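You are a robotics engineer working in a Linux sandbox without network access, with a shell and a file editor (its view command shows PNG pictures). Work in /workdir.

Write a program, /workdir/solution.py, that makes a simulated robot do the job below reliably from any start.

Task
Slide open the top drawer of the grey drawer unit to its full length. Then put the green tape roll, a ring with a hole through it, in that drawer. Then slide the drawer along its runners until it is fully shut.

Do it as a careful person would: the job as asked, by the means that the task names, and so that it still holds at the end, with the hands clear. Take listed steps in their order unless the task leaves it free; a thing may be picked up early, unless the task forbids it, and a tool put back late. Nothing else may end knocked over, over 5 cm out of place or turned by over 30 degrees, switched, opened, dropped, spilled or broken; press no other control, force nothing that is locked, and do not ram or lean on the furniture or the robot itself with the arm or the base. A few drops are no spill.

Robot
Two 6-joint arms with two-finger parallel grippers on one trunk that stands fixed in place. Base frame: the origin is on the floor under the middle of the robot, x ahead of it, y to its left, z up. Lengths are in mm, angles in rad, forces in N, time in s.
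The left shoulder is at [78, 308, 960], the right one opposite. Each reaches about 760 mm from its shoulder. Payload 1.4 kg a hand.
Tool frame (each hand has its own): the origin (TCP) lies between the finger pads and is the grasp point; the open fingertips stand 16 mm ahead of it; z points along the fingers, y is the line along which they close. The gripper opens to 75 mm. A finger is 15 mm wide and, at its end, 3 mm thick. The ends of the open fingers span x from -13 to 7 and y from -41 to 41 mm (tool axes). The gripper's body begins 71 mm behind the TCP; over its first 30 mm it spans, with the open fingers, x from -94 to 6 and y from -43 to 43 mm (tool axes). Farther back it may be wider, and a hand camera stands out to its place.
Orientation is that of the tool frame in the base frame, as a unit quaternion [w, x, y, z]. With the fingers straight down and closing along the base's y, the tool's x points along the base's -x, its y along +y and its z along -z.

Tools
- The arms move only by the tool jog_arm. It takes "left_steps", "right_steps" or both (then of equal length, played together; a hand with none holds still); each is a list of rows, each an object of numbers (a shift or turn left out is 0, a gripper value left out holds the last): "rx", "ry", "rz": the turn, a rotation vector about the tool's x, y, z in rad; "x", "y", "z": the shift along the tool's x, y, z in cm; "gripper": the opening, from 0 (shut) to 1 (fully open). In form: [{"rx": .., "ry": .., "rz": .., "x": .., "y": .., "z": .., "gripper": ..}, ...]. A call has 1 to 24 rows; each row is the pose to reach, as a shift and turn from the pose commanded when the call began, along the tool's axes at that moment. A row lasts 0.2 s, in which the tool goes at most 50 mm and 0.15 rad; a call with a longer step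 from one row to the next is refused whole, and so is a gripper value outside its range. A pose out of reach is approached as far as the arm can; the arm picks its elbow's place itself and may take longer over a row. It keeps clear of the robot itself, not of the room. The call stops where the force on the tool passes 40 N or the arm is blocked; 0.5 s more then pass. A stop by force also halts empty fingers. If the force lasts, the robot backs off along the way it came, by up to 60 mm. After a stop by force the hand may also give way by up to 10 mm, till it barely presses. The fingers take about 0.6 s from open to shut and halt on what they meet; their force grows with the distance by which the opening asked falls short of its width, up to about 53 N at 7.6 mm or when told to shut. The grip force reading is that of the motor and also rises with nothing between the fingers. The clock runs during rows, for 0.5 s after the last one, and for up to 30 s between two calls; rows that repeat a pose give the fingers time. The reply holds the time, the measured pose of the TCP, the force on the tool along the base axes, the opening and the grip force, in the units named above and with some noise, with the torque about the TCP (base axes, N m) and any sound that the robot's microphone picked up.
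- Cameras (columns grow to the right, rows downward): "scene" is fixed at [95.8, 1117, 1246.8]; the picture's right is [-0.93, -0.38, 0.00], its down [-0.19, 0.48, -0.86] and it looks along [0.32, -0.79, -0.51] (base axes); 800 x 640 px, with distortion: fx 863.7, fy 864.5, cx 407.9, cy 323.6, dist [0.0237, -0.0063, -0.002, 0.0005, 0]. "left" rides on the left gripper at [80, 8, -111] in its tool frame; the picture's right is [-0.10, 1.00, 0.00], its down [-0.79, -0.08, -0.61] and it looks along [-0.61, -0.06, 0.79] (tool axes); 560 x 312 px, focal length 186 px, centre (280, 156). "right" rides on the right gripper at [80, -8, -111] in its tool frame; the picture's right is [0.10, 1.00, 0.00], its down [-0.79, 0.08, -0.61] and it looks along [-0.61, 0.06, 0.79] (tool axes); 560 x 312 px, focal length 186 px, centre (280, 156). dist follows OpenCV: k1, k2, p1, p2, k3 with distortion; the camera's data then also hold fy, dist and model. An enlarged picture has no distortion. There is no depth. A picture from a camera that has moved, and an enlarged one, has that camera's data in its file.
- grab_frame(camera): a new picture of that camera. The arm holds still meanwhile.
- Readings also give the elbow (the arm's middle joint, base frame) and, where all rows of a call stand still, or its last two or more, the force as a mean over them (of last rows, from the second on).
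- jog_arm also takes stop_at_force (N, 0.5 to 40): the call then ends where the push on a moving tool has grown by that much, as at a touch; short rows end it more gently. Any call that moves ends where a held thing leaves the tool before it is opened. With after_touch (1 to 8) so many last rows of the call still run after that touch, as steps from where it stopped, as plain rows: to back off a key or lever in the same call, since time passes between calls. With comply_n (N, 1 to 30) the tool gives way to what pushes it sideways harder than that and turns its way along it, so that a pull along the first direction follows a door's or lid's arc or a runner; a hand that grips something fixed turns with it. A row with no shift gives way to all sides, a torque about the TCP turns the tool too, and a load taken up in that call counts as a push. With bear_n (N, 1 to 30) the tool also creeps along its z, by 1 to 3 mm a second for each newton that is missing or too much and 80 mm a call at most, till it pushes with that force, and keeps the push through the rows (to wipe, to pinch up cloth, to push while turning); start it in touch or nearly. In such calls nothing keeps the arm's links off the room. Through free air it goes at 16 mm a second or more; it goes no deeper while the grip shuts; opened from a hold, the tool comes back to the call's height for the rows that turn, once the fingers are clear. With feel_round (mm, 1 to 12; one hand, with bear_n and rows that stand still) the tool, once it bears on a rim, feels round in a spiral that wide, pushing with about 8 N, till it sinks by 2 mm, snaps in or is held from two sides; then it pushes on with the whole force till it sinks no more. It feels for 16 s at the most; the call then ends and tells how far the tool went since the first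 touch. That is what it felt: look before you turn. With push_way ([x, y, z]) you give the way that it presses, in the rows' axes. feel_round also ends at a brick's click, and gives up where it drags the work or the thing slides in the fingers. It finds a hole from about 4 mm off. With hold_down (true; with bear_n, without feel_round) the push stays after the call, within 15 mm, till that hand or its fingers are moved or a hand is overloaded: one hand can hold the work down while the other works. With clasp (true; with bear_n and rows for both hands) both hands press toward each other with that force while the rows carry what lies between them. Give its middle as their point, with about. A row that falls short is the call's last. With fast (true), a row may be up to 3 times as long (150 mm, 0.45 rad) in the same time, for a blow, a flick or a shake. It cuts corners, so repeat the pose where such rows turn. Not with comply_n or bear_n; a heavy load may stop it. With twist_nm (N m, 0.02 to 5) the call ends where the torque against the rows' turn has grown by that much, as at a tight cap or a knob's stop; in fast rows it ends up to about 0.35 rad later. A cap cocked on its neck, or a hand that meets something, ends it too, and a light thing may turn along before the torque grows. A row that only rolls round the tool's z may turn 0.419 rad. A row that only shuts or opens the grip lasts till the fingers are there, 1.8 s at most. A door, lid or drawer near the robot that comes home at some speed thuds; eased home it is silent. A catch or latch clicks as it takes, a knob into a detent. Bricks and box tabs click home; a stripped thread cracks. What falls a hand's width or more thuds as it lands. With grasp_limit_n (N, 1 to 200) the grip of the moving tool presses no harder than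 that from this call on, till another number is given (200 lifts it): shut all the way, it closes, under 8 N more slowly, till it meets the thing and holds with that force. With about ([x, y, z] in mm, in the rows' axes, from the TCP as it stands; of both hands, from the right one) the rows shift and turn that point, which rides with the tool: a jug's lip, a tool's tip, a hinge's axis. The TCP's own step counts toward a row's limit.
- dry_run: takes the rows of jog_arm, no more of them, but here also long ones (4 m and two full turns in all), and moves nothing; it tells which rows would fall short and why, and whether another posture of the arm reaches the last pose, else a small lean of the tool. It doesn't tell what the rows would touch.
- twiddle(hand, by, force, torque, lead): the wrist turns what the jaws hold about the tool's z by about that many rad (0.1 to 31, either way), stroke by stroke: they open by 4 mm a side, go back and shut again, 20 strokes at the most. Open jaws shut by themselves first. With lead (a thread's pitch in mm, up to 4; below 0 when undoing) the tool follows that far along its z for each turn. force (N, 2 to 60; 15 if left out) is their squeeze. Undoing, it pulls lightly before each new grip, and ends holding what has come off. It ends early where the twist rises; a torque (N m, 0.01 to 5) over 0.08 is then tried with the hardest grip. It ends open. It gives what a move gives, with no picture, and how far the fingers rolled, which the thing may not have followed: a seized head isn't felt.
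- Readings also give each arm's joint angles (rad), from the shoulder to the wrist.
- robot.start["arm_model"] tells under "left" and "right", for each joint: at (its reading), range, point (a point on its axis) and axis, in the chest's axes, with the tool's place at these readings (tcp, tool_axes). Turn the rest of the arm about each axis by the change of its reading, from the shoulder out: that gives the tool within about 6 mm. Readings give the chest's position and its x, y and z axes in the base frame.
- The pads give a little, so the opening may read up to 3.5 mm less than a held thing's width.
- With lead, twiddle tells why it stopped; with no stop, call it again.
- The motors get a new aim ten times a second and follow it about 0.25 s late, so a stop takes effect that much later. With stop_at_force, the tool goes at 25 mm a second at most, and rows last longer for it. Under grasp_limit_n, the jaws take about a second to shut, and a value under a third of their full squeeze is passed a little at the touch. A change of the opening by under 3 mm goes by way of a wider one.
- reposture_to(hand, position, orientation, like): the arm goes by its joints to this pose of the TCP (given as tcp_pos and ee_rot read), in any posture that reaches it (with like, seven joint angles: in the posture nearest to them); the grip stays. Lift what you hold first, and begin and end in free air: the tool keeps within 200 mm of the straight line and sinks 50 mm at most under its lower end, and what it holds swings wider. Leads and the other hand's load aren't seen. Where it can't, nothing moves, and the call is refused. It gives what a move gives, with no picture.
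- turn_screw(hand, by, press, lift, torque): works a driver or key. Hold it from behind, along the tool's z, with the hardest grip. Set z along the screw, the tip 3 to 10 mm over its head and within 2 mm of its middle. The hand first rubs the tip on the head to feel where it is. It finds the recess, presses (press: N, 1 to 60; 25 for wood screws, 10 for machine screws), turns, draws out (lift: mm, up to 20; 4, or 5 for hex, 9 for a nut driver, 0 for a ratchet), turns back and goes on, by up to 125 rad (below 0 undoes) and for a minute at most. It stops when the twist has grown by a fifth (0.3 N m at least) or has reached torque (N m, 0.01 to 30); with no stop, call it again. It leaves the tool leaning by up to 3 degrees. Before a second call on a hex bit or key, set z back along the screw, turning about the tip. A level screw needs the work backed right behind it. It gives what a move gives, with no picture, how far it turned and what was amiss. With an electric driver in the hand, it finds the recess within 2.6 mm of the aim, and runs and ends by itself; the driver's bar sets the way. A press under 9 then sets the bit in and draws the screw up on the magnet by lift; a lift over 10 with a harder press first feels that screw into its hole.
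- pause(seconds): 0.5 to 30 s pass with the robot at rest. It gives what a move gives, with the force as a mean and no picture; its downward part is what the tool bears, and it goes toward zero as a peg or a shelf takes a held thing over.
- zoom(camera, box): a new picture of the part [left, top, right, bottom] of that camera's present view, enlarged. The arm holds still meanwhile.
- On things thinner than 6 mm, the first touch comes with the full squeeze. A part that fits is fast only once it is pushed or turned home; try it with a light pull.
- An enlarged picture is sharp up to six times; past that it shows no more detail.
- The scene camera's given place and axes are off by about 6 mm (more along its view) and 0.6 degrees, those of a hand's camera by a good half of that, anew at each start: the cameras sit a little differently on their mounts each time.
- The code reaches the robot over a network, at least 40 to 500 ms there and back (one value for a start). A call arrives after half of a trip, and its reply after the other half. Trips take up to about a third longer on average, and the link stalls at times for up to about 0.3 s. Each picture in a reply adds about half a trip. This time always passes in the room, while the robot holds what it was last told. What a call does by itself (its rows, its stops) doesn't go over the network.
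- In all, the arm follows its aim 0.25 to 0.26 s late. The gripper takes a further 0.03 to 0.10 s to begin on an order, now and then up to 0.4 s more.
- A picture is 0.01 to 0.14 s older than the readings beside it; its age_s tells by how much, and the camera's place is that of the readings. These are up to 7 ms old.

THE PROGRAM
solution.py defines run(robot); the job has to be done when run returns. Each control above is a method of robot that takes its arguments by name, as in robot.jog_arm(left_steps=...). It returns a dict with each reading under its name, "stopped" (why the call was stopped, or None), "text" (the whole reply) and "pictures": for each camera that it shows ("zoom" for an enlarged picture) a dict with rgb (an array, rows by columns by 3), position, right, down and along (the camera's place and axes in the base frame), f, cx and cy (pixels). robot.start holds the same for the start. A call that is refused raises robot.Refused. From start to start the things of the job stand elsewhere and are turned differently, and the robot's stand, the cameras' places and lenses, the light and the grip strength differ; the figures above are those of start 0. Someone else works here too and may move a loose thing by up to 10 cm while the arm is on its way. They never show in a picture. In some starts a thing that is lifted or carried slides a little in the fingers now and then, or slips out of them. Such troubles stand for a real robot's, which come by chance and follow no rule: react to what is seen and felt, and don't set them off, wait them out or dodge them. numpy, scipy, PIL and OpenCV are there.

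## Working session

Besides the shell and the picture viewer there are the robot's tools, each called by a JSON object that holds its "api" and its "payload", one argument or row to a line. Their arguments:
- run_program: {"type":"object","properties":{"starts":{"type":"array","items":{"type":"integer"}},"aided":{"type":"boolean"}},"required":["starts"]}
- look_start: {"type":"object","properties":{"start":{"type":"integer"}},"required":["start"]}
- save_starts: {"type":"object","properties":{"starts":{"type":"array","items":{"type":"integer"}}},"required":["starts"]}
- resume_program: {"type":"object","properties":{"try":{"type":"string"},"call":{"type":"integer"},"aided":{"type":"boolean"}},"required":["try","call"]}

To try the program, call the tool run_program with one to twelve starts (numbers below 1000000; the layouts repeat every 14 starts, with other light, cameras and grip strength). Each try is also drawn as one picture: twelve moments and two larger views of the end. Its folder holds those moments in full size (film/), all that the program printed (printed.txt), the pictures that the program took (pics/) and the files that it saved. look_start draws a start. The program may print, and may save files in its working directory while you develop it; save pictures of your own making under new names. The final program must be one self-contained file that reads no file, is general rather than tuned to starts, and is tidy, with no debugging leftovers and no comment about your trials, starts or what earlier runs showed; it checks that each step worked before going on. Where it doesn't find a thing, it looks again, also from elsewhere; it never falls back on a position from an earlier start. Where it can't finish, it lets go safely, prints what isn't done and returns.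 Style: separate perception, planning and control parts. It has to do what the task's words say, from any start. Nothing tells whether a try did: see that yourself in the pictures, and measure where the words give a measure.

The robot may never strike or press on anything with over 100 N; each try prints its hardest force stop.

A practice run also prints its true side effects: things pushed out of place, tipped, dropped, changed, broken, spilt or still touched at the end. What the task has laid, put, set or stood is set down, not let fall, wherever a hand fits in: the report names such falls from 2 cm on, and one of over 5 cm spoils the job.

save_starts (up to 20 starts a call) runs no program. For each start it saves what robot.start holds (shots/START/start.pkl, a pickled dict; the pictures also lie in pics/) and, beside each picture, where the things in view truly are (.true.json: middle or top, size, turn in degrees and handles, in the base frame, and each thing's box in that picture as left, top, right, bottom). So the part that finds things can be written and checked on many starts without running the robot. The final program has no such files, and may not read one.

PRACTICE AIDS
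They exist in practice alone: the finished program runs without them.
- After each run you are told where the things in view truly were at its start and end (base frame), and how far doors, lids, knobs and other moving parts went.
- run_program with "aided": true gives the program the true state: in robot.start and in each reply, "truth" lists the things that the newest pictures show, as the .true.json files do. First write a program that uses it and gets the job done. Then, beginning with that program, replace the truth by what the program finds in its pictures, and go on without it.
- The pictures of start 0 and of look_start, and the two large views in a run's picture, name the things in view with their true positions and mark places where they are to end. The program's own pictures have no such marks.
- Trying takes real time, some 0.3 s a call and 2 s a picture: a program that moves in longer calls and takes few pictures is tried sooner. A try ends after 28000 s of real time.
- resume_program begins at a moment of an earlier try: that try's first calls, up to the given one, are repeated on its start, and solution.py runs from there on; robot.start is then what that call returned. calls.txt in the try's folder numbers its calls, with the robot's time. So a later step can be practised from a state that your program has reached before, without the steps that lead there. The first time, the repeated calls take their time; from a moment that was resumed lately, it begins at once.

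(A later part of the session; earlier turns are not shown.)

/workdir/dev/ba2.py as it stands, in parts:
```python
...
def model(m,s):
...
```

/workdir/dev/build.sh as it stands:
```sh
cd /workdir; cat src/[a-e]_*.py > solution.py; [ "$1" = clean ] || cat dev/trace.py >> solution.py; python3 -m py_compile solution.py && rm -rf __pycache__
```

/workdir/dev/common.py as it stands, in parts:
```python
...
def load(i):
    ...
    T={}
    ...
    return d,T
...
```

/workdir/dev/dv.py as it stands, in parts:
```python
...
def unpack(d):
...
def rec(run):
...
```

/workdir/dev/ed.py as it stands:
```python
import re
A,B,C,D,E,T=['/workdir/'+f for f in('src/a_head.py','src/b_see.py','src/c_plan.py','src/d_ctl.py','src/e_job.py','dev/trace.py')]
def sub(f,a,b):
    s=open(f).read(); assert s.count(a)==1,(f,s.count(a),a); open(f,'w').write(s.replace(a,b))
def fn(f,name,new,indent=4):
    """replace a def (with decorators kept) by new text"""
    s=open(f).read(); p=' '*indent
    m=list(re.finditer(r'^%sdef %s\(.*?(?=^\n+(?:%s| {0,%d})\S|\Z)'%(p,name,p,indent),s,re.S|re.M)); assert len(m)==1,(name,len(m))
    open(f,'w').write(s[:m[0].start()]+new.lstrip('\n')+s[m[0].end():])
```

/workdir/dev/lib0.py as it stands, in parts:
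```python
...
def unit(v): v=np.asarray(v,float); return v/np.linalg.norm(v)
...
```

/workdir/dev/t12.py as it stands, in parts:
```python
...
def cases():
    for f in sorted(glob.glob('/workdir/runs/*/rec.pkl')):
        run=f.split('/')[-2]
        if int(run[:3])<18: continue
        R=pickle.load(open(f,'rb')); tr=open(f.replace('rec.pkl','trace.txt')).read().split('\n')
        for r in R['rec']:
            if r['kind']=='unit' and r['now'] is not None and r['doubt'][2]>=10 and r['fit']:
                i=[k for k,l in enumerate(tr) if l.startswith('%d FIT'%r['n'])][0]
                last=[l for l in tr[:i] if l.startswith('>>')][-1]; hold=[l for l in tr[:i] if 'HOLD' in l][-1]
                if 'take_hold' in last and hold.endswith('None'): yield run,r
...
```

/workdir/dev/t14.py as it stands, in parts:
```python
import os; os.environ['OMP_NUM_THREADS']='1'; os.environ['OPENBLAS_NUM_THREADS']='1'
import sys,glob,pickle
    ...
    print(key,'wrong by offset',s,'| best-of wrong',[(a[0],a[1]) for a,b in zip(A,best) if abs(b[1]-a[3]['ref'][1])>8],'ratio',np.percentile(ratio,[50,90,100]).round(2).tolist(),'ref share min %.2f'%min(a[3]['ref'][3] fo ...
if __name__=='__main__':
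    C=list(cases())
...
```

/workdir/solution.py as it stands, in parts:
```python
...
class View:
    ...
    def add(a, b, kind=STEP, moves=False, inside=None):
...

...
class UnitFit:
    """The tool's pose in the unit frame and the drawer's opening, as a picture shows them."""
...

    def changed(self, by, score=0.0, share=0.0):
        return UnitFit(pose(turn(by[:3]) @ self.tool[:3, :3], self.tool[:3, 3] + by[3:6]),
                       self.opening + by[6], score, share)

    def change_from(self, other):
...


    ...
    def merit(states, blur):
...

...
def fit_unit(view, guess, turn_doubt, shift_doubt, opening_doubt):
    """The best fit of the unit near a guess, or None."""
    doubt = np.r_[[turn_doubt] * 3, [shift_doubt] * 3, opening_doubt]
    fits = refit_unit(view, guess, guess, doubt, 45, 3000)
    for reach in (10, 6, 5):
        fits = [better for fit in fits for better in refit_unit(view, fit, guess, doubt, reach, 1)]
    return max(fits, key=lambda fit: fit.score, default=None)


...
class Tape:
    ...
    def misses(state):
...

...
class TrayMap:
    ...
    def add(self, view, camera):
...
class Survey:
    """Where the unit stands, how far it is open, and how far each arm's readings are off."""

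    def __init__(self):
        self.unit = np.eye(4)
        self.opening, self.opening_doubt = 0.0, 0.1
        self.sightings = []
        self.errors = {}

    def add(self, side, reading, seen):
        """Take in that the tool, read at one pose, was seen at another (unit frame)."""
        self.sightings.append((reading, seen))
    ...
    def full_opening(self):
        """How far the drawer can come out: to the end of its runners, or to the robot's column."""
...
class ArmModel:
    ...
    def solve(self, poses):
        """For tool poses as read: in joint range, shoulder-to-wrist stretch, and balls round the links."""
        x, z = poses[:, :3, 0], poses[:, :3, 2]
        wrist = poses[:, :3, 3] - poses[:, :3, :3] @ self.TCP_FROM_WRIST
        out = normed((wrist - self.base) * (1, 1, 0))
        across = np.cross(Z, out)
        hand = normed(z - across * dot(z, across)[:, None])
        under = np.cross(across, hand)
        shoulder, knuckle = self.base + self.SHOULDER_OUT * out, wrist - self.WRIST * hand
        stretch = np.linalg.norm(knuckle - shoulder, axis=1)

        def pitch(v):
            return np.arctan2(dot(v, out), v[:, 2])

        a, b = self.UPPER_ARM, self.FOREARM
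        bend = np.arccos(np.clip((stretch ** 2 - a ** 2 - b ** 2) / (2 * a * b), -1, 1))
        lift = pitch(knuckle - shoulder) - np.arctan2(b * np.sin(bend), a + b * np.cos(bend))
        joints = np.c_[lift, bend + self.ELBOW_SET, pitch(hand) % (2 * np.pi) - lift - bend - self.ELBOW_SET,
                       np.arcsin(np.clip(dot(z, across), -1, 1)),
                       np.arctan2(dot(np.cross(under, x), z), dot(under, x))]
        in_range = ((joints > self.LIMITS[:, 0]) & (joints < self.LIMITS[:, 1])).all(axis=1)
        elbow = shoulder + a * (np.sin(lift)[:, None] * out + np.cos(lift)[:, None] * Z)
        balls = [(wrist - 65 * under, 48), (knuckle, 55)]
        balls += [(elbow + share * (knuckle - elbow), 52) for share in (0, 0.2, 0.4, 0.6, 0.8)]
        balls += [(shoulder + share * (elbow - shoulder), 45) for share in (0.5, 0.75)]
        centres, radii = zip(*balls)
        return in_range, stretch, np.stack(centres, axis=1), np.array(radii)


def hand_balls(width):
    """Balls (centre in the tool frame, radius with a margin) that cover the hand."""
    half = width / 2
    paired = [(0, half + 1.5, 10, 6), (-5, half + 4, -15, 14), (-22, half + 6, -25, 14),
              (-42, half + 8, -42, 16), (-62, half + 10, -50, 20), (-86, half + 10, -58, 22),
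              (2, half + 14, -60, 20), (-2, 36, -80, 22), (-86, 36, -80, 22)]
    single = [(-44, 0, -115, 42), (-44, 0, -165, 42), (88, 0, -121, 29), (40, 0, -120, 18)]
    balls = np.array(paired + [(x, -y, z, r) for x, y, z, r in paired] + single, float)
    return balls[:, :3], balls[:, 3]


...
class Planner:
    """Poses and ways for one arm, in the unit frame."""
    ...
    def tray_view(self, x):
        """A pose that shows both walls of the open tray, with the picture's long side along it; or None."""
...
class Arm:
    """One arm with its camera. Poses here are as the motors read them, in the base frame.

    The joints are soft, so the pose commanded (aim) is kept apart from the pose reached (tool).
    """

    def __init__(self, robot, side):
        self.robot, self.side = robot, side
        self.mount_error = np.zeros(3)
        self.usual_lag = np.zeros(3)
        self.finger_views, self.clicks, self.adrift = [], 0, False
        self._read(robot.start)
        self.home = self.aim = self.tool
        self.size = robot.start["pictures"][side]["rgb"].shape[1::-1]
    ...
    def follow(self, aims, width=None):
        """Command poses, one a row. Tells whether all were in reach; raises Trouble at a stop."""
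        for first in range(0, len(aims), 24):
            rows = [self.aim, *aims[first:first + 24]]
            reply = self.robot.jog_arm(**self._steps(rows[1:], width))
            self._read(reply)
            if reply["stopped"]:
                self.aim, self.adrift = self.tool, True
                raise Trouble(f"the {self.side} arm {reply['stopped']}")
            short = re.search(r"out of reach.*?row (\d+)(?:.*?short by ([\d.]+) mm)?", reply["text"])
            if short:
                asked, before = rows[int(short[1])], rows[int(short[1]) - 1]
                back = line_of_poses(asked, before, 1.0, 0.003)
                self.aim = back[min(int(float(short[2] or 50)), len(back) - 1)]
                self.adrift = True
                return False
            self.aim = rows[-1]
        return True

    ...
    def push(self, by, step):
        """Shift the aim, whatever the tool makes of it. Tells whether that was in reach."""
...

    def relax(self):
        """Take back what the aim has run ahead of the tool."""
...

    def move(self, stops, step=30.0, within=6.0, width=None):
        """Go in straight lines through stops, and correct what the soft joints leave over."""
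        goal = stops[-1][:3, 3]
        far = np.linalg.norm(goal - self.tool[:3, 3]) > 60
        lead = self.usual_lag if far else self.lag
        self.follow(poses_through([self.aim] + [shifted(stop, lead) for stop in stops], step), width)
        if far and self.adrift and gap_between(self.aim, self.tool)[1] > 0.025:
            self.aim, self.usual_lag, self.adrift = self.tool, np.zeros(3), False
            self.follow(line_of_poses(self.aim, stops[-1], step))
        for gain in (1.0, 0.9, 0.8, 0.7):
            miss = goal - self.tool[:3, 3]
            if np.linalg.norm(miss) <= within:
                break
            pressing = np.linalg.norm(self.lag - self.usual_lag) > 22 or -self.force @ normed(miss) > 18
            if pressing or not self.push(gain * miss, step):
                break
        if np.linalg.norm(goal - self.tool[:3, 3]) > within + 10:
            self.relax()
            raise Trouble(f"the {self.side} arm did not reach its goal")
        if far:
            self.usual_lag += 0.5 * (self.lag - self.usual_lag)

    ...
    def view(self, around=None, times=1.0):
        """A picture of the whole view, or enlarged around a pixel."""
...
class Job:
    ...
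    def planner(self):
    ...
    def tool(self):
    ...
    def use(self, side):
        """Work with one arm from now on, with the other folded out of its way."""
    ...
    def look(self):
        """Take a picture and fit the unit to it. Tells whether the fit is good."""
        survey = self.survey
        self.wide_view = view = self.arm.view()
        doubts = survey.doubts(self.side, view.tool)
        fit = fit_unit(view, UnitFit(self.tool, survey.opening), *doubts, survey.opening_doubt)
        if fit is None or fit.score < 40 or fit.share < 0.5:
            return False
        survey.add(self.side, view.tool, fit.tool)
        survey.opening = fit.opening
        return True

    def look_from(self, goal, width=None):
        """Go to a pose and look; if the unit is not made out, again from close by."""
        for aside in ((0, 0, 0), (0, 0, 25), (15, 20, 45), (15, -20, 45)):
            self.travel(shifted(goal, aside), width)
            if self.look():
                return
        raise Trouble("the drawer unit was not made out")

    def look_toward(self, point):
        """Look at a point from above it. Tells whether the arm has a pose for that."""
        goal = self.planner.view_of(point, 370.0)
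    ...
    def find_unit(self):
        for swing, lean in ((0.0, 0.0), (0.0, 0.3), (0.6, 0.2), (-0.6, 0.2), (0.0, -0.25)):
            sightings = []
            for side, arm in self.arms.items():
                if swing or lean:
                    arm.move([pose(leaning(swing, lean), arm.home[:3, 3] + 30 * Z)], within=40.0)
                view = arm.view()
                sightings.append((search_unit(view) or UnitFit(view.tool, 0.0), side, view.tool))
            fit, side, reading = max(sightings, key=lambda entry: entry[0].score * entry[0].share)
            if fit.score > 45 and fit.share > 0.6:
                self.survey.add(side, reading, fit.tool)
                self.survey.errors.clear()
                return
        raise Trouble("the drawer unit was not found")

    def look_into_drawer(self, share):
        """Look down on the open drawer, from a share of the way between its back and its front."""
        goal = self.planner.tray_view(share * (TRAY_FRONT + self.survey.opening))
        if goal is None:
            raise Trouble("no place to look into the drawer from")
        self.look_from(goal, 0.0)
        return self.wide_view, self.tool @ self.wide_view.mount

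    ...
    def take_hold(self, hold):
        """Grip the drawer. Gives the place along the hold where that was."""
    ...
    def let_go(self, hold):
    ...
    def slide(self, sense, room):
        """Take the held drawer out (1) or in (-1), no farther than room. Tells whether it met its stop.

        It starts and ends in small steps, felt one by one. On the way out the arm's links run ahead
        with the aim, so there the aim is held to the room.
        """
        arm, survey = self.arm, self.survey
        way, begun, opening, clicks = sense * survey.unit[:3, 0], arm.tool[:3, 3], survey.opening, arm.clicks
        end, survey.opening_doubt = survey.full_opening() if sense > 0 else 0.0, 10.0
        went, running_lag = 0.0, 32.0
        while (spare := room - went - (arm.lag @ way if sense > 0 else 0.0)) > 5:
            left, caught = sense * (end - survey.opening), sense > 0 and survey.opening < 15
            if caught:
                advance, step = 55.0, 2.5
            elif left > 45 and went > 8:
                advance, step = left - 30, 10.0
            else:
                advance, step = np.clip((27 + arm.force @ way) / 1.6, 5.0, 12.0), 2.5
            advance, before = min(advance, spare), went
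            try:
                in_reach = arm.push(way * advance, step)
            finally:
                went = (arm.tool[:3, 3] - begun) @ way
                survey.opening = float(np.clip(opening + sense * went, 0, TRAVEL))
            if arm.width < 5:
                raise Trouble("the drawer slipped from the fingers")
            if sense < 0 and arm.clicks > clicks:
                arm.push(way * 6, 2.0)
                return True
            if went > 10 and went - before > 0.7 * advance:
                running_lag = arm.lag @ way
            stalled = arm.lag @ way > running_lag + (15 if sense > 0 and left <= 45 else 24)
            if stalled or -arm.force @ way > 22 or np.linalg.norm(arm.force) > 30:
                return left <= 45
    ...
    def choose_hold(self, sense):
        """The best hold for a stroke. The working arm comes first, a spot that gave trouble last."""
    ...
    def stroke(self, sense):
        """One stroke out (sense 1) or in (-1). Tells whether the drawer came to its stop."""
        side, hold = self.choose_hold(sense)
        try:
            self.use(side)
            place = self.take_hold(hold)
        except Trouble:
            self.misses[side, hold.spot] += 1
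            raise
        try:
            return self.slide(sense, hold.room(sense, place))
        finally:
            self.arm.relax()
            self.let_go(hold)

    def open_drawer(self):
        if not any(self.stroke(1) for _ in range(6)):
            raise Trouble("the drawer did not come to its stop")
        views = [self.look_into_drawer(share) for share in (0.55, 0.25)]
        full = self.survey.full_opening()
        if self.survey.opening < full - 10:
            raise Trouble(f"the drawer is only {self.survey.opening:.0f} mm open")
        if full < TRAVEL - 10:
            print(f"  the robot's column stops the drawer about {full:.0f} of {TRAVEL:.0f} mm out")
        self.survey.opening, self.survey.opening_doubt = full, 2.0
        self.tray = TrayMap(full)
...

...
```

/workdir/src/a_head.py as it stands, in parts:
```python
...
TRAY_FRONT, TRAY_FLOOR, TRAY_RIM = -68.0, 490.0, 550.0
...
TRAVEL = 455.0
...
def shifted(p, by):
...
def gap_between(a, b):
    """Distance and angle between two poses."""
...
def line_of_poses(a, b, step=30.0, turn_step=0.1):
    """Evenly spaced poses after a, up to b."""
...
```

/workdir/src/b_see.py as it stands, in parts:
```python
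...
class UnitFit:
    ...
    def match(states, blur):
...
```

```bash
cd /workdir/dev; python3 - <<'EOF'
import glob,re,numpy as np
rows=[]
for f in sorted(glob.glob('/workdir/runs/*/trace.txt')):
    run=f.split('/')[-2]
    if int(run[:3])<18: continue
    tr=open(f).read().split('\n')
    for i,l in enumerate(tr):
        if not l.startswith('>> slide'): continue
        hold=[x for x in tr[:i] if 'HOLD' in x][-1]; kind='wall' if '172.' in hold else 'front' if '-52.5' in hold else 'bar'
        P=lambda l: re.match(r'\d+ t\d+ \w \d+ \[(\S+) (\S+) (\S+)\] lag \[(\S+) .*? w ([\d.]+)',l)
        x0=float(P(tr[i-1])[1]); w0=float(P(tr[i-1])[5]); seq=[]
        for x in tr[i+1:]:
            m=P(x)
            if not m or float(m[5])>w0+8: break
            seq.append((float(m[1]),float(m[4]),'out of reach' in x))
        if not seq or not P(x): continue
        T=lambda l: re.search(r'open (\S+) true (\S+)',l)
        a=[T(x) for x in tr[:i] if 'FIT' in x and T(x)][-1]; b=[T(x) for x in tr[i:] if 'FIT' in x and T(x)]
        if not b or a[2]=='None' or b[0][2]=='None': continue
        true=float(b[0][2])-float(a[2]); s=int(l.split()[2])
        far=max((s*(q[0]-x0) for q in seq))*s
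        rows.append((kind,s,any(q[2] for q in seq),far-true,seq[-1][0]-x0-true,float(P(x)[1])-x0-true,float(a[1])-float(a[2])))
for key in sorted({r[:3] for r in rows}):
    R=np.array([r[3:] for r in rows if r[:3]==key]); print(key,len(R),' | '.join('%s %.1f±%.1f [%.0f %.0f]'%(n,R[:,k].mean(),R[:,k].std(),R[:,k].min(),R[:,k].max()) for k,n in enumerate(('farthest','relaxed','opened','prior'))))
EOF
```

```text
Traceback (most recent call last):
  File "<stdin>", line 11, in <module>
TypeError: 'NoneType' object is not subscriptable
```

```bash
cd /workdir/dev; cat > t15.py <<'EOF'
import glob,re,sys,numpy as np
rows=[]
for f in sorted(glob.glob('/workdir/runs/*/trace.txt')):
    run=f.split('/')[-2]
    if int(run[:3])<int(sys.argv[1]): continue
    tr=open(f).read().split('\n')
    for i,l in enumerate(tr):
        if not l.startswith('>> slide'): continue
        hold=[x for x in tr[:i] if 'HOLD' in x][-1]; kind='wall' if '172.' in hold else 'front' if '-52.5' in hold else 'bar'
        P=lambda l: re.match(r'\d+ t\d+ \w \d+ \[ ?(\S+) (\S+) (\S+) ?\] lag \[ ?(\S+) .*? w ([\d.]+)',l)
        x0=float(P(tr[i-1])[1]); w0=float(P(tr[i-1])[5]); seq=[]
        for x in tr[i+1:]:
            m=P(x)
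            if not m or float(m[5])>w0+8: break
            seq.append((float(m[1]),float(m[4]),'out of reach' in x))
        if not seq or not P(x): continue
        T=lambda l: re.search(r'open (\S+) true (\S+)',l)
        a=[T(x) for x in tr[:i] if 'FIT' in x and T(x)][-1]; b=[T(x) for x in tr[i:] if 'FIT' in x and T(x)]
        if not b or a[2]=='None' or b[0][2]=='None': continue
        true=float(b[0][2])-float(a[2]); s=int(l.split()[2])
        far=max((s*(q[0]-x0) for q in seq))*s
        rows.append((kind,s,any(q[2] for q in seq),far-true,seq[-1][0]-x0-true,float(P(x)[1])-x0-true,float(a[1])-float(a[2])))
for key in sorted({r[:3] for r in rows}):
    R=np.array([r[3:] for r in rows if r[:3]==key]); print(key,len(R),' | '.join('%s %.1f±%.1f [%.0f %.0f]'%(n,R[:,k].mean(),R[:,k].std(),R[:,k].min(),R[:,k].max()) for k,n in enumerate(('farthest','relaxed','opened','prior'))))
EOF
python3 t15.py 18
```

```text
('bar', -1, False) 36 farthest -2.0±4.0 [-14 5] | relaxed -1.0±3.9 [-12 5] | opened -2.0±4.1 [-12 5] | prior 1.4±2.5 [-4 10]
('bar', 1, False) 40 farthest 4.2±4.4 [-6 15] | relaxed 2.2±4.2 [-9 12] | opened 3.8±4.7 [-8 16] | prior 0.0±0.0 [-0 0]
('front', -1, False) 16 farthest -1.5±2.0 [-4 3] | relaxed -1.3±2.2 [-4 5] | opened -2.4±3.3 [-10 5] | prior -1.9±3.2 [-8 6]
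('front', -1, True) 1 farthest -27.6±0.0 [-28 -28] | relaxed -27.6±0.0 [-28 -28] | opened 1.5±0.0 [1 1] | prior 5.1±0.0 [5 5]
('front', 1, False) 40 farthest 4.7±3.0 [-3 12] | relaxed 3.6±3.6 [-5 11] | opened 3.7±3.4 [-4 13] | prior -2.5±2.9 [-7 6]
('wall', -1, False) 18 farthest -6.4±5.0 [-19 3] | relaxed -3.9±4.3 [-13 6] | opened -3.2±5.3 [-14 7] | prior -1.0±4.4 [-12 4]
('wall', -1, True) 15 farthest -19.8±5.4 [-29 -11] | relaxed -10.0±9.0 [-29 3] | opened -6.5±7.9 [-21 6] | prior -0.0±3.9 [-7 8]
('wall', 1, False) 40 farthest 7.4±2.1 [2 12] | relaxed 1.7±0.9 [-2 3] | opened 3.2±2.9 [-0 13] | prior 2.0±4.2 [-6 10]
```

```bash
cd /workdir/dev; python3 - <<'EOF'
from ed import *
# --- perception
sub(B,'''    def changed(self, by, score=0.0, share=0.0):''','''    def merit(self):
        return self.score * self.share

    def changed(self, by, score=0.0, share=0.0):''')
sub(B,'''    return max(fits, key=lambda fit: fit.score, default=None)
''','''    return max(fits, key=UnitFit.merit, default=None)


def search_drawer(view, tool, turn_doubt, shift_doubt):
    """The best fit of the unit with its top drawer anywhere on its runners, or None."""
    fits = [fit_unit(view, UnitFit(tool, opening), turn_doubt, shift_doubt, 15.0)
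            for opening in np.linspace(0.0, TRAVEL, 14)]
    return max(filter(None, fits), key=UnitFit.merit, default=None)
''')
# --- planning
sub(C,'''def hand_balls(width):''','''    def reach_along(self, start, way, limit):
        """How far a pose as read can be shifted along a way before the stretch grows past a limit."""
        distances = np.arange(0.0, TRAVEL, 2.0)
        stretch = self.solve(np.array([shifted(start, way * distance) for distance in distances]))[1]
        return distances[np.r_[stretch[1:] > max(stretch[0], limit), True].argmax()]


def hand_balls(width):''')
sub(C,'''np.array(radii)


    def reach_along''','''np.array(radii)

    def reach_along''')
sub(C,'''        self.opening, self.opening_doubt = 0.0, 0.1
''','''        self.opening, self.opening_doubt = 0.0, 0.1
''')
sub(C,'''    """Where the unit stands, how far it is open, and how far each arm's readings are off."""
''','''    """Where the unit stands, how far it is open, and how far each arm's readings are off."""
    LOST = 40.0  # The doubt at which the drawer has to be searched for anew.
''')
# --- control
sub(D,'''                self.aim, self.adrift = self.tool, True
''','''                self.aim, self.adrift = self.tool, False
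''')
sub(D,'''        if far and self.adrift and gap_between(self.aim, self.tool)[1] > 0.025:
            self.aim, self.usual_lag, self.adrift = self.tool, np.zeros(3), False
            self.follow(line_of_poses(self.aim, stops[-1], step))
''','''        if far and self.adrift:
            self.adrift = gap_between(self.aim, self.tool)[1] > 0.025
            if self.adrift:
                self.aim, self.usual_lag = self.tool, np.zeros(3)
                self.follow(line_of_poses(self.aim, stops[-1], step))
''')
sub(D,'''    The joints are soft, so the pose commanded (aim) is kept apart from the pose reached (tool).
''','''    The joints are soft, so the pose commanded (aim) is kept apart from the pose reached (tool).
    After a row out of reach the aim is only roughly known (adrift), till a long move bears it out.
''')
# --- job
sub(E,'''        fit = fit_unit(view, UnitFit(self.tool, survey.opening), *doubts, survey.opening_doubt)
        if fit is None or fit.score < 40 or fit.share < 0.5:
            return False
        survey.add(self.side, view.tool, fit.tool)
        survey.opening = fit.opening
''','''        if survey.opening_doubt < Survey.LOST:
            fit = fit_unit(view, UnitFit(self.tool, survey.opening), *doubts, survey.opening_doubt)
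        else:
            fit = search_drawer(view, self.tool, *doubts)
        if fit is None or fit.score < 40 or fit.share < 0.5:
            return False
        survey.add(self.side, view.tool, fit.tool)
        survey.opening, survey.opening_doubt = fit.opening, min(survey.opening_doubt, 10.0)
''')
sub(E,"key=lambda entry: entry[0].score * entry[0].share)","key=lambda entry: entry[0].merit())")
sub(E,'''    def look_into_drawer(self, share):
        """Look down on the open drawer, from a share of the way between its back and its front."""
        goal = self.planner.tray_view(share * (TRAY_FRONT + self.survey.opening))
''','''    def look_into_drawer(self, x):
        """Look down on the drawer from high over a place along its way."""
        goal = self.planner.tray_view(x)
''')
sub(E,'''        views = [self.look_into_drawer(share) for share in (0.55, 0.25)]
''','''        views = [self.look_into_drawer(share * (TRAY_FRONT + self.survey.opening)) for share in (0.55, 0.25)]
''')
sub(E,'''        It starts and ends in small steps, felt one by one. On the way out the arm's links run ahead
        with the aim, so there the aim is held to the room.
        """
        arm, survey = self.arm, self.survey
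        way, begun, opening, clicks = sense * survey.unit[:3, 0], arm.tool[:3, 3], survey.opening, arm.clicks
        end, survey.opening_doubt = survey.full_opening() if sense > 0 else 0.0, 10.0
        went, running_lag = 0.0, 32.0
        while (spare := room - went - (arm.lag @ way if sense > 0 else 0.0)) > 5:
            left, caught = sense * (end - survey.opening), sense > 0 and survey.opening < 15
            if caught:
''','''        It starts and ends in small steps, felt one by one. The arm's links run ahead with the aim, so
        the aim stops short of a straight arm, and on the way out it is held to the room.
        """
        arm, survey = self.arm, self.survey
        way, begun, clicks = sense * survey.unit[:3, 0], arm.tool[:3, 3], arm.clicks
        whole = survey.full_opening() - survey.opening if sense > 0 else survey.opening
        went, running_lag = 0.0, 32.0
        while (spare := min(room - went - (arm.lag @ way if sense > 0 else 0.0),
                            self.planner.model.reach_along(arm.aim, way, Planner.FAR_STRETCH))) > 5:
            left, caught = whole - went, sense > 0 and survey.opening + went < 15
            if caught:
''')
sub(E,'''            try:
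                in_reach = arm.push(way * advance, step)
            finally:
                went = (arm.tool[:3, 3] - begun) @ way
                survey.opening = float(np.clip(opening + sense * went, 0, TRAVEL))
''','''            in_reach = arm.push(way * advance, step)
            went = (arm.tool[:3, 3] - begun) @ way
''')
sub(E,'''        side, hold = self.choose_hold(sense)
        try:
            self.use(side)
            place = self.take_hold(hold)
        except Trouble:
            self.misses[side, hold.spot] += 1
            raise
        try:
            return self.slide(sense, hold.room(sense, place))
        finally:
            self.arm.relax()
            self.let_go(hold)
''','''        survey = self.survey
        if survey.opening_doubt >= Survey.LOST and self.side is not None:
            self.look_into_drawer(TRAVEL / 3)
        side, hold = self.choose_hold(sense)
        try:
            self.use(side)
            room = hold.room(sense, self.take_hold(hold))
            begun = self.tool[0, 3]
            try:
                return self.slide(sense, room)
            finally:
                self.arm.relax()
                survey.opening = float(np.clip(survey.opening + self.tool[0, 3] - begun, 0, TRAVEL))
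                survey.opening_doubt = 10.0
                self.let_go(hold)
        except Trouble:
            self.misses[side, hold.spot] += 1
            survey.opening_doubt = Survey.LOST
            raise
''')
EOF
cd ..; printf '\n\n' >> src/a_head.py; tail -c 60 src/a_head.py | od -c | tail -3; sh dev/build.sh clean; sed -n '/def slide/,/def open_drawer/p' solution.py
cat > dev/t16.py <<'EOF'
import os; os.environ['OMP_NUM_THREADS']='1'; os.environ['OPENBLAS_NUM_THREADS']='1'
from dv import *
import dv, multiprocessing as mp
cv2.setNumThreads(1)
def cases():
    for f in sorted(glob.glob('/workdir/runs/*/rec.pkl')):
        run=f.split('/')[-2]
        if int(run[:3])<18: continue
        for r in pickle.load(open(f,'rb'))['rec']:
            if r['kind']=='unit' and r['now'] is not None and r['fit']: yield run,r
def work(c):
    run,r=c; v=unpack(r['view']); g=UnitFit(**r['guess']); m=UnitFit.merit
    new=fit_unit(v,g,*r['doubt']); UnitFit.merit=lambda f:f.score; old=fit_unit(v,g,*r['doubt']); UnitFit.merit=m
    if not new: return None
    return run,r['n'],r['now'],new.change_from(old),old.change_from(g),new.change_from(g),(old.score,old.share,new.score,new.share,old.opening,new.opening)
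if __name__=='__main__':
    C=list(cases()); print(len(C),flush=True)
    with mp.Pool(2) as p: A=[a for a in p.map(work,C,4) if a]
    pickle.dump(A,open('t16.pkl','wb'))
    for a in A:
        if abs(a[3][3:]).max()>2: print(a[0],a[1],'true',a[2],'old',a[4]*[57,57,57,1,1,1,1],'new',a[5]*[57,57,57,1,1,1,1],np.round(a[6],2).tolist())
EOF
cd dev; time python3 t16.py
```

```text
0000040       W   A   L   L   _   O   U   T   E   R   ,       T   R   A
0000060   Y   _   R   I   M   ]   ]   ]   )  \n  \n  \n
0000074
    def slide(self, sense, room):
        """Take the held drawer out (1) or in (-1), no farther than room. Tells whether it met its stop.

        It starts and ends in small steps, felt one by one. The arm's links run ahead with the aim, so
        the aim stops short of a straight arm, and on the way out it is held to the room.
        """
        arm, survey = self.arm, self.survey
        way, begun, clicks = sense * survey.unit[:3, 0], arm.tool[:3, 3], arm.clicks
        whole = survey.full_opening() - survey.opening if sense > 0 else survey.opening
        went, running_lag = 0.0, 32.0
        while (spare := min(room - went - (arm.lag @ way if sense > 0 else 0.0),
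                            self.planner.model.reach_along(arm.aim, way, Planner.FAR_STRETCH))) > 5:
            left, caught = whole - went, sense > 0 and survey.opening + went < 15
            if caught:
                advance, step = 55.0, 2.5
            elif left > 45 and went > 8:
                advance, step = left - 30, 10.0
            else:
                advance, step = np.clip((27 + arm.force @ way) / 1.6, 5.0, 12.0), 2.5
            advance, before = min(advance, spare), went
            in_reach = arm.push(way * advance, step)
            went = (arm.tool[:3, 3] - begun) @ way
            if arm.width < 5:
                raise Trouble("the drawer slipped from the fingers")
            if sense < 0 and arm.clicks > clicks:
                arm.push(way * 6, 2.0)
                return True
            if went > 10 and went - before > 0.7 * advance:
                running_lag = arm.lag @ way
            stalled = arm.lag @ way > running_lag + (15 if sense > 0 and left <= 45 else 24)
            if stalled or -arm.force @ way > 22 or np.linalg.norm(arm.force) > 30:
                return left <= 45
            if not in_reach:
                break
        return False

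    def choose_hold(self, sense):
        """The best hold for a stroke. The working arm comes first, a spot that gave trouble last."""
        options = [(hold.worth + 800 * (side == self.side) - 500 * self.misses[side, hold.spot], side, hold)
                   for side, planner in self.planners.items()
                   for hold in planner.holds(sense, self.survey.in_unit(side, self.arms[side].tool))]
        if not options:
            raise Trouble("no hold on the drawer is in reach")
        return max(options, key=lambda option: option[0])[1:]

    def stroke(self, sense):
        """One stroke out (sense 1) or in (-1). Tells whether the drawer came to its stop."""
        survey = self.survey
        if survey.opening_doubt >= Survey.LOST and self.side is not None:
            self.look_into_drawer(TRAVEL / 3)
        side, hold = self.choose_hold(sense)
        try:
            self.use(side)
            room = hold.room(sense, self.take_hold(hold))
            begun = self.tool[0, 3]
            try:
                return self.slide(sense, room)
            finally:
                self.arm.relax()
                survey.opening = float(np.clip(survey.opening + self.tool[0, 3] - begun, 0, TRAVEL))
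                survey.opening_doubt = 10.0
                self.let_go(hold)
        except Trouble:
            self.misses[side, hold.spot] += 1
            survey.opening_doubt = Survey.LOST
            raise

    def open_drawer(self):
614
018_start42 9 true 0.0 old [ 0.4  0.2 -0.2 -0.2 -0.9 -1.7  0. ] new [-0.6  0.2 -0.1  0.6  0.4  1.7 -0. ] [117.02, 0.69, 116.55, 0.7, 0.04, 0.0]
018_start42 67 true 455.0 old [-2.1  1.6  0.1 -4.6 -4.5  3.2  0. ] new [ -4.6   0.4   0.3 -14.   -0.   10.    0. ] [18.34, 0.6, 17.49, 0.67, 455.0, 455.0]
018_start48 132 true 238.4 old [-2.5 -0.7  0.4 -5.1  8.1 -5.3  9.4] new [ -2.5  -0.    0.8 -13.3  15.  -12.   21.7] [79.3, 0.64, 78.92, 0.65, 223.57, 235.92]
018_start48 136 true 238.4 old [-0.3  0.6  0.3 -0.4  2.4  0.1  4.1] new [ 0.3  0.5  0.3  3.4 -0.9  0.4  7.9] [78.26, 0.64, 77.48, 0.65, 238.97, 242.81]
018_start49 25 true 129.3 old [ 0.5 -0.1 -0.2  3.4  0.6  2.9  3. ] new [ 1.1  1.5 -0.5  1.  -1.2 -3.9 -0.9] [85.35, 0.63, 82.93, 0.65, 135.1, 131.2]
018_start49 169 true 92.7 old [-2.3 -1.   0.8  5.1  2.  -2.3  0.3] new [-2.9 -1.7  1.7  0.1  3.4 -2.9 -3.2] [107.77, 0.74, 106.86, 0.75, 91.31, 87.83]
019_start34 65 true 434.5 old [ -0.4  -0.1  -1.5   2.8   0.6 -10.5   0. ] new [-1.4 -0.3 -1.7  2.8  1.6 -7.9  0. ] [26.96, 0.64, 26.91, 0.66, 427.84, 427.84]
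019_start34 88 true 434.5 old [ 1.9  2.2  0.4  2.7 -5.2 12.5  0.6] new [  0.2   1.8   0.9 -13.1  -1.2   3.8   4.3] [101.61, 0.65, 100.22, 0.72, 428.45, 432.11]
019_start49 63 true 433.0 old [-1.7 -2.6  1.2 -2.8  5.  -0.4  0. ] new [-1.  -2.   1.2 -1.5 -0.8  5.1  0. ] [100.64, 0.87, 100.5, 0.88, 432.28, 432.28]
019_start49 127 true 95.6 old [-2.2 -1.8  1.7 -0.3  2.1 -2.1 -2.8] new [-1.5 -1.1  0.7  5.1  0.6 -1.5  1. ] [108.65, 0.76, 106.44, 0.8, 90.12, 93.96]
019_start58 83 true 414.5 old [-1.3  0.6  0.9 -2.7 -9.6  5.2  0. ] new [-1.2  1.4  1.9 -4.9 -8.   4.3  0. ] [85.09, 0.83, 84.92, 0.83, 408.33, 408.33]
023_start58 95 true 414.4 old [-0.8  0.5 -0.4 -4.5 -5.1 12.6 -0. ] new [-0.9  1.4  0.4  0.4  7.8  5.5  0. ] [59.67, 0.65, 58.97, 0.67, 408.28, 408.28]
023_start62 82 true 434.5 old [ -0.6   1.   -0.2   9.1  -2.5 -10.1   0. ] new [-0.9  1.3 -0.6 -6.6 -1.2 -8.4  0. ] [79.72, 0.8, 78.44, 0.82, 427.41, 427.41]
023_start63 6 true 0.0 old [-0.1  0.3 -4.1  5.3 -2.5 -1.3 -0. ] new [-0.7  0.6 -3.4  8.7 14.   1.1 -0. ] [98.38, 0.65, 96.04, 0.69, -0.04, -0.0]
023_start63 24 true 155.3 old [ 0.4  0.  -0.5  2.1  1.2  1.8  1.7] new [  0.3  -0.3  -0.4  -1.8 -11.   -1.1  -2. ] [98.41, 0.61, 95.23, 0.64, 157.86, 154.12]
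023_start72 72 true 414.4 old [-0.7 -0.6  1.   1.8 -5.6 -5.5  0. ] new [-2.  -1.6  1.2  4.8 -4.2 -9.   0. ] [25.95, 0.69, 25.1, 0.73, 409.52, 409.52]
023_start72 100 true 414.4 old [-1.   0.6 -1.5  4.3  8.7  6.5  0.1] new [ -1.2   0.7  -1.3 -12.8   8.7   7.5   0. ] [57.12, 0.6, 56.15, 0.65, 409.66, 409.52]
023_start86 110 true 414.4 old [-1.3  1.7 -0.3  7.6  9.9  9.8 -0.2] new [-0.   1.4 -1.4 -1.1 10.3  1.1 -0.1] [55.62, 0.5, 53.89, 0.6, 411.79, 411.88]
023_start86 166 true 0.0 old [-0.4 -0.3  0.1  0.6 -1.6  0.4  1.3] new [-0.9 -0.5 -0.2  0.1 -0.9  2.8  0.3] [105.23, 0.62, 104.44, 0.64, 1.53, 0.49]
026_start152 111 true 455.0 old [ 0.1 -0.3  0.5  9.  -5.3  3.5  0. ] new [ 0.1  1.   1.6  9.2 -1.1  1.1  0. ] [79.47, 0.73, 79.32, 0.76, 455.0, 455.0]
027_start23 144 true 201.5 old [ 0.2  0.2 -0.2  0.9  1.4  1.5  1.6] new [-0.5 -0.1  0.2  5.5  6.8  2.1  6.1] [111.48, 0.76, 110.15, 0.82, 196.97, 201.47]
027_start26 135 true 234.3 old [  0.4  -0.4   0.6   5.3   4.4  -1.2 -12.7] new [ -1.2  -0.4   0.6   3.8   8.7  -3.1 -14.2] [79.69, 0.73, 79.15, 0.74, 234.47, 232.95]
027_start7 79 true 433.0 old [-0.2 -0.   0.3  1.6 -1.3 -2.   0. ] new [-0.7 -0.7  0.4  0.6  2.6 -5.8  0. ] [84.57, 0.77, 83.23, 0.78, 433.28, 433.28]
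027_start7 117 true 433.0 old [ 2.   1.3 -0.9 -4.  -2.   8.7 -0.3] new [ 1.4  1.4 -0.9 -4.3 -1.8  4.4 -0. ] [104.13, 0.66, 99.9, 0.69, 433.0, 433.26]
031_start12 71 true 455.0 old [ 0.8 -1.1 -1.8  1.3  8.7  8.8  0. ] new [ 1.3 -0.3 -2.   3.5  4.6 12.1  0. ] [86.64, 0.81, 86.09, 0.83, 455.0, 455.0]
031_start12 107 true 455.0 old [ 0.8 -2.4 -0.   6.6  3.2  3.5  0. ] new [ 1.7 -1.1 -1.  10.5  0.8  5.4  0. ] [92.1, 0.72, 91.76, 0.73, 455.0, 455.0]
031_start9 124 true 455.0 old [ 0.1  1.1 -0.8 -8.  -3.9  6.   0.6] new [-1.4  0.8 -0.7 -8.9  9.   3.2  0.2] [110.46, 0.71, 106.88, 0.77, 455.61, 455.16]
033_start216 126 true 434.5 old [ 1.6  1.9  0.8  1.9 -5.4 13.9 -0.3] new [  0.7   1.9   1.  -14.9  -4.3   8.    1.6] [93.76, 0.62, 91.44, 0.69, 427.25, 429.17]
033_start216 145 true 224.2 old [-0.4  0.6 -0.4  4.6  1.5 -4.4 -8.9] new [ 0.2  0.6 -1.  -7.5  3.2 -9.1 -2.5] [63.93, 0.48, 63.25, 0.5, 186.92, 193.27]
real	8m28.043s
user	14m35.914s
sys	1m38.089s
```

```bash
cd /workdir; ls; ls dev; ls runs | tail -20; cat dev/build.sh; wc -l src/*.py solution.py
```

```text
dev
pics
runs
shots
solution.py
src
start0
ba.py
ba2.py
build.sh
common.py
cramp.py
drop.py
dv.py
e1.py
e2.py
e3.py
e4.py
ed.py
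far.py
final_v1.py
final_v2.py
fing.py
lib0.py
lst.py
m1.py
reach.py
s0.png
s1.png
s2.png
sheet.py
show.sh
stuck.py
stuck2.py
t1.py
t10.py
t11.py
t12.pkl
t12.py
t13.py
t14.py
t14_000.pkl
t14_110.pkl
t15.py
t16.pkl
t16.py
t2.py
t3.py
t4.py
t5.py
t6.py
t7.py
t8.pkl
t8.py
t9.py
tile.py
tr.sh
trace.py
v.png
029_start23
030_start12
030_start21
030_start23
030_start26
031_start12
031_start9
032_start210
032_start211
032_start212
032_start213
032_start214
032_start215
032_start216
032_start217
032_start218
032_start219
032_start220
032_start221
033_start216
cd /workdir; cat src/[a-e]_*.py > solution.py; [ "$1" = clean ] || cat dev/trace.py >> solution.py; python3 -m py_compile solution.py && rm -rf __pycache__
   137 src/a_head.py
   481 src/b_see.py
   363 src/c_plan.py
   117 src/d_ctl.py
   422 src/e_job.py
  1520 solution.py
  3040 total
```

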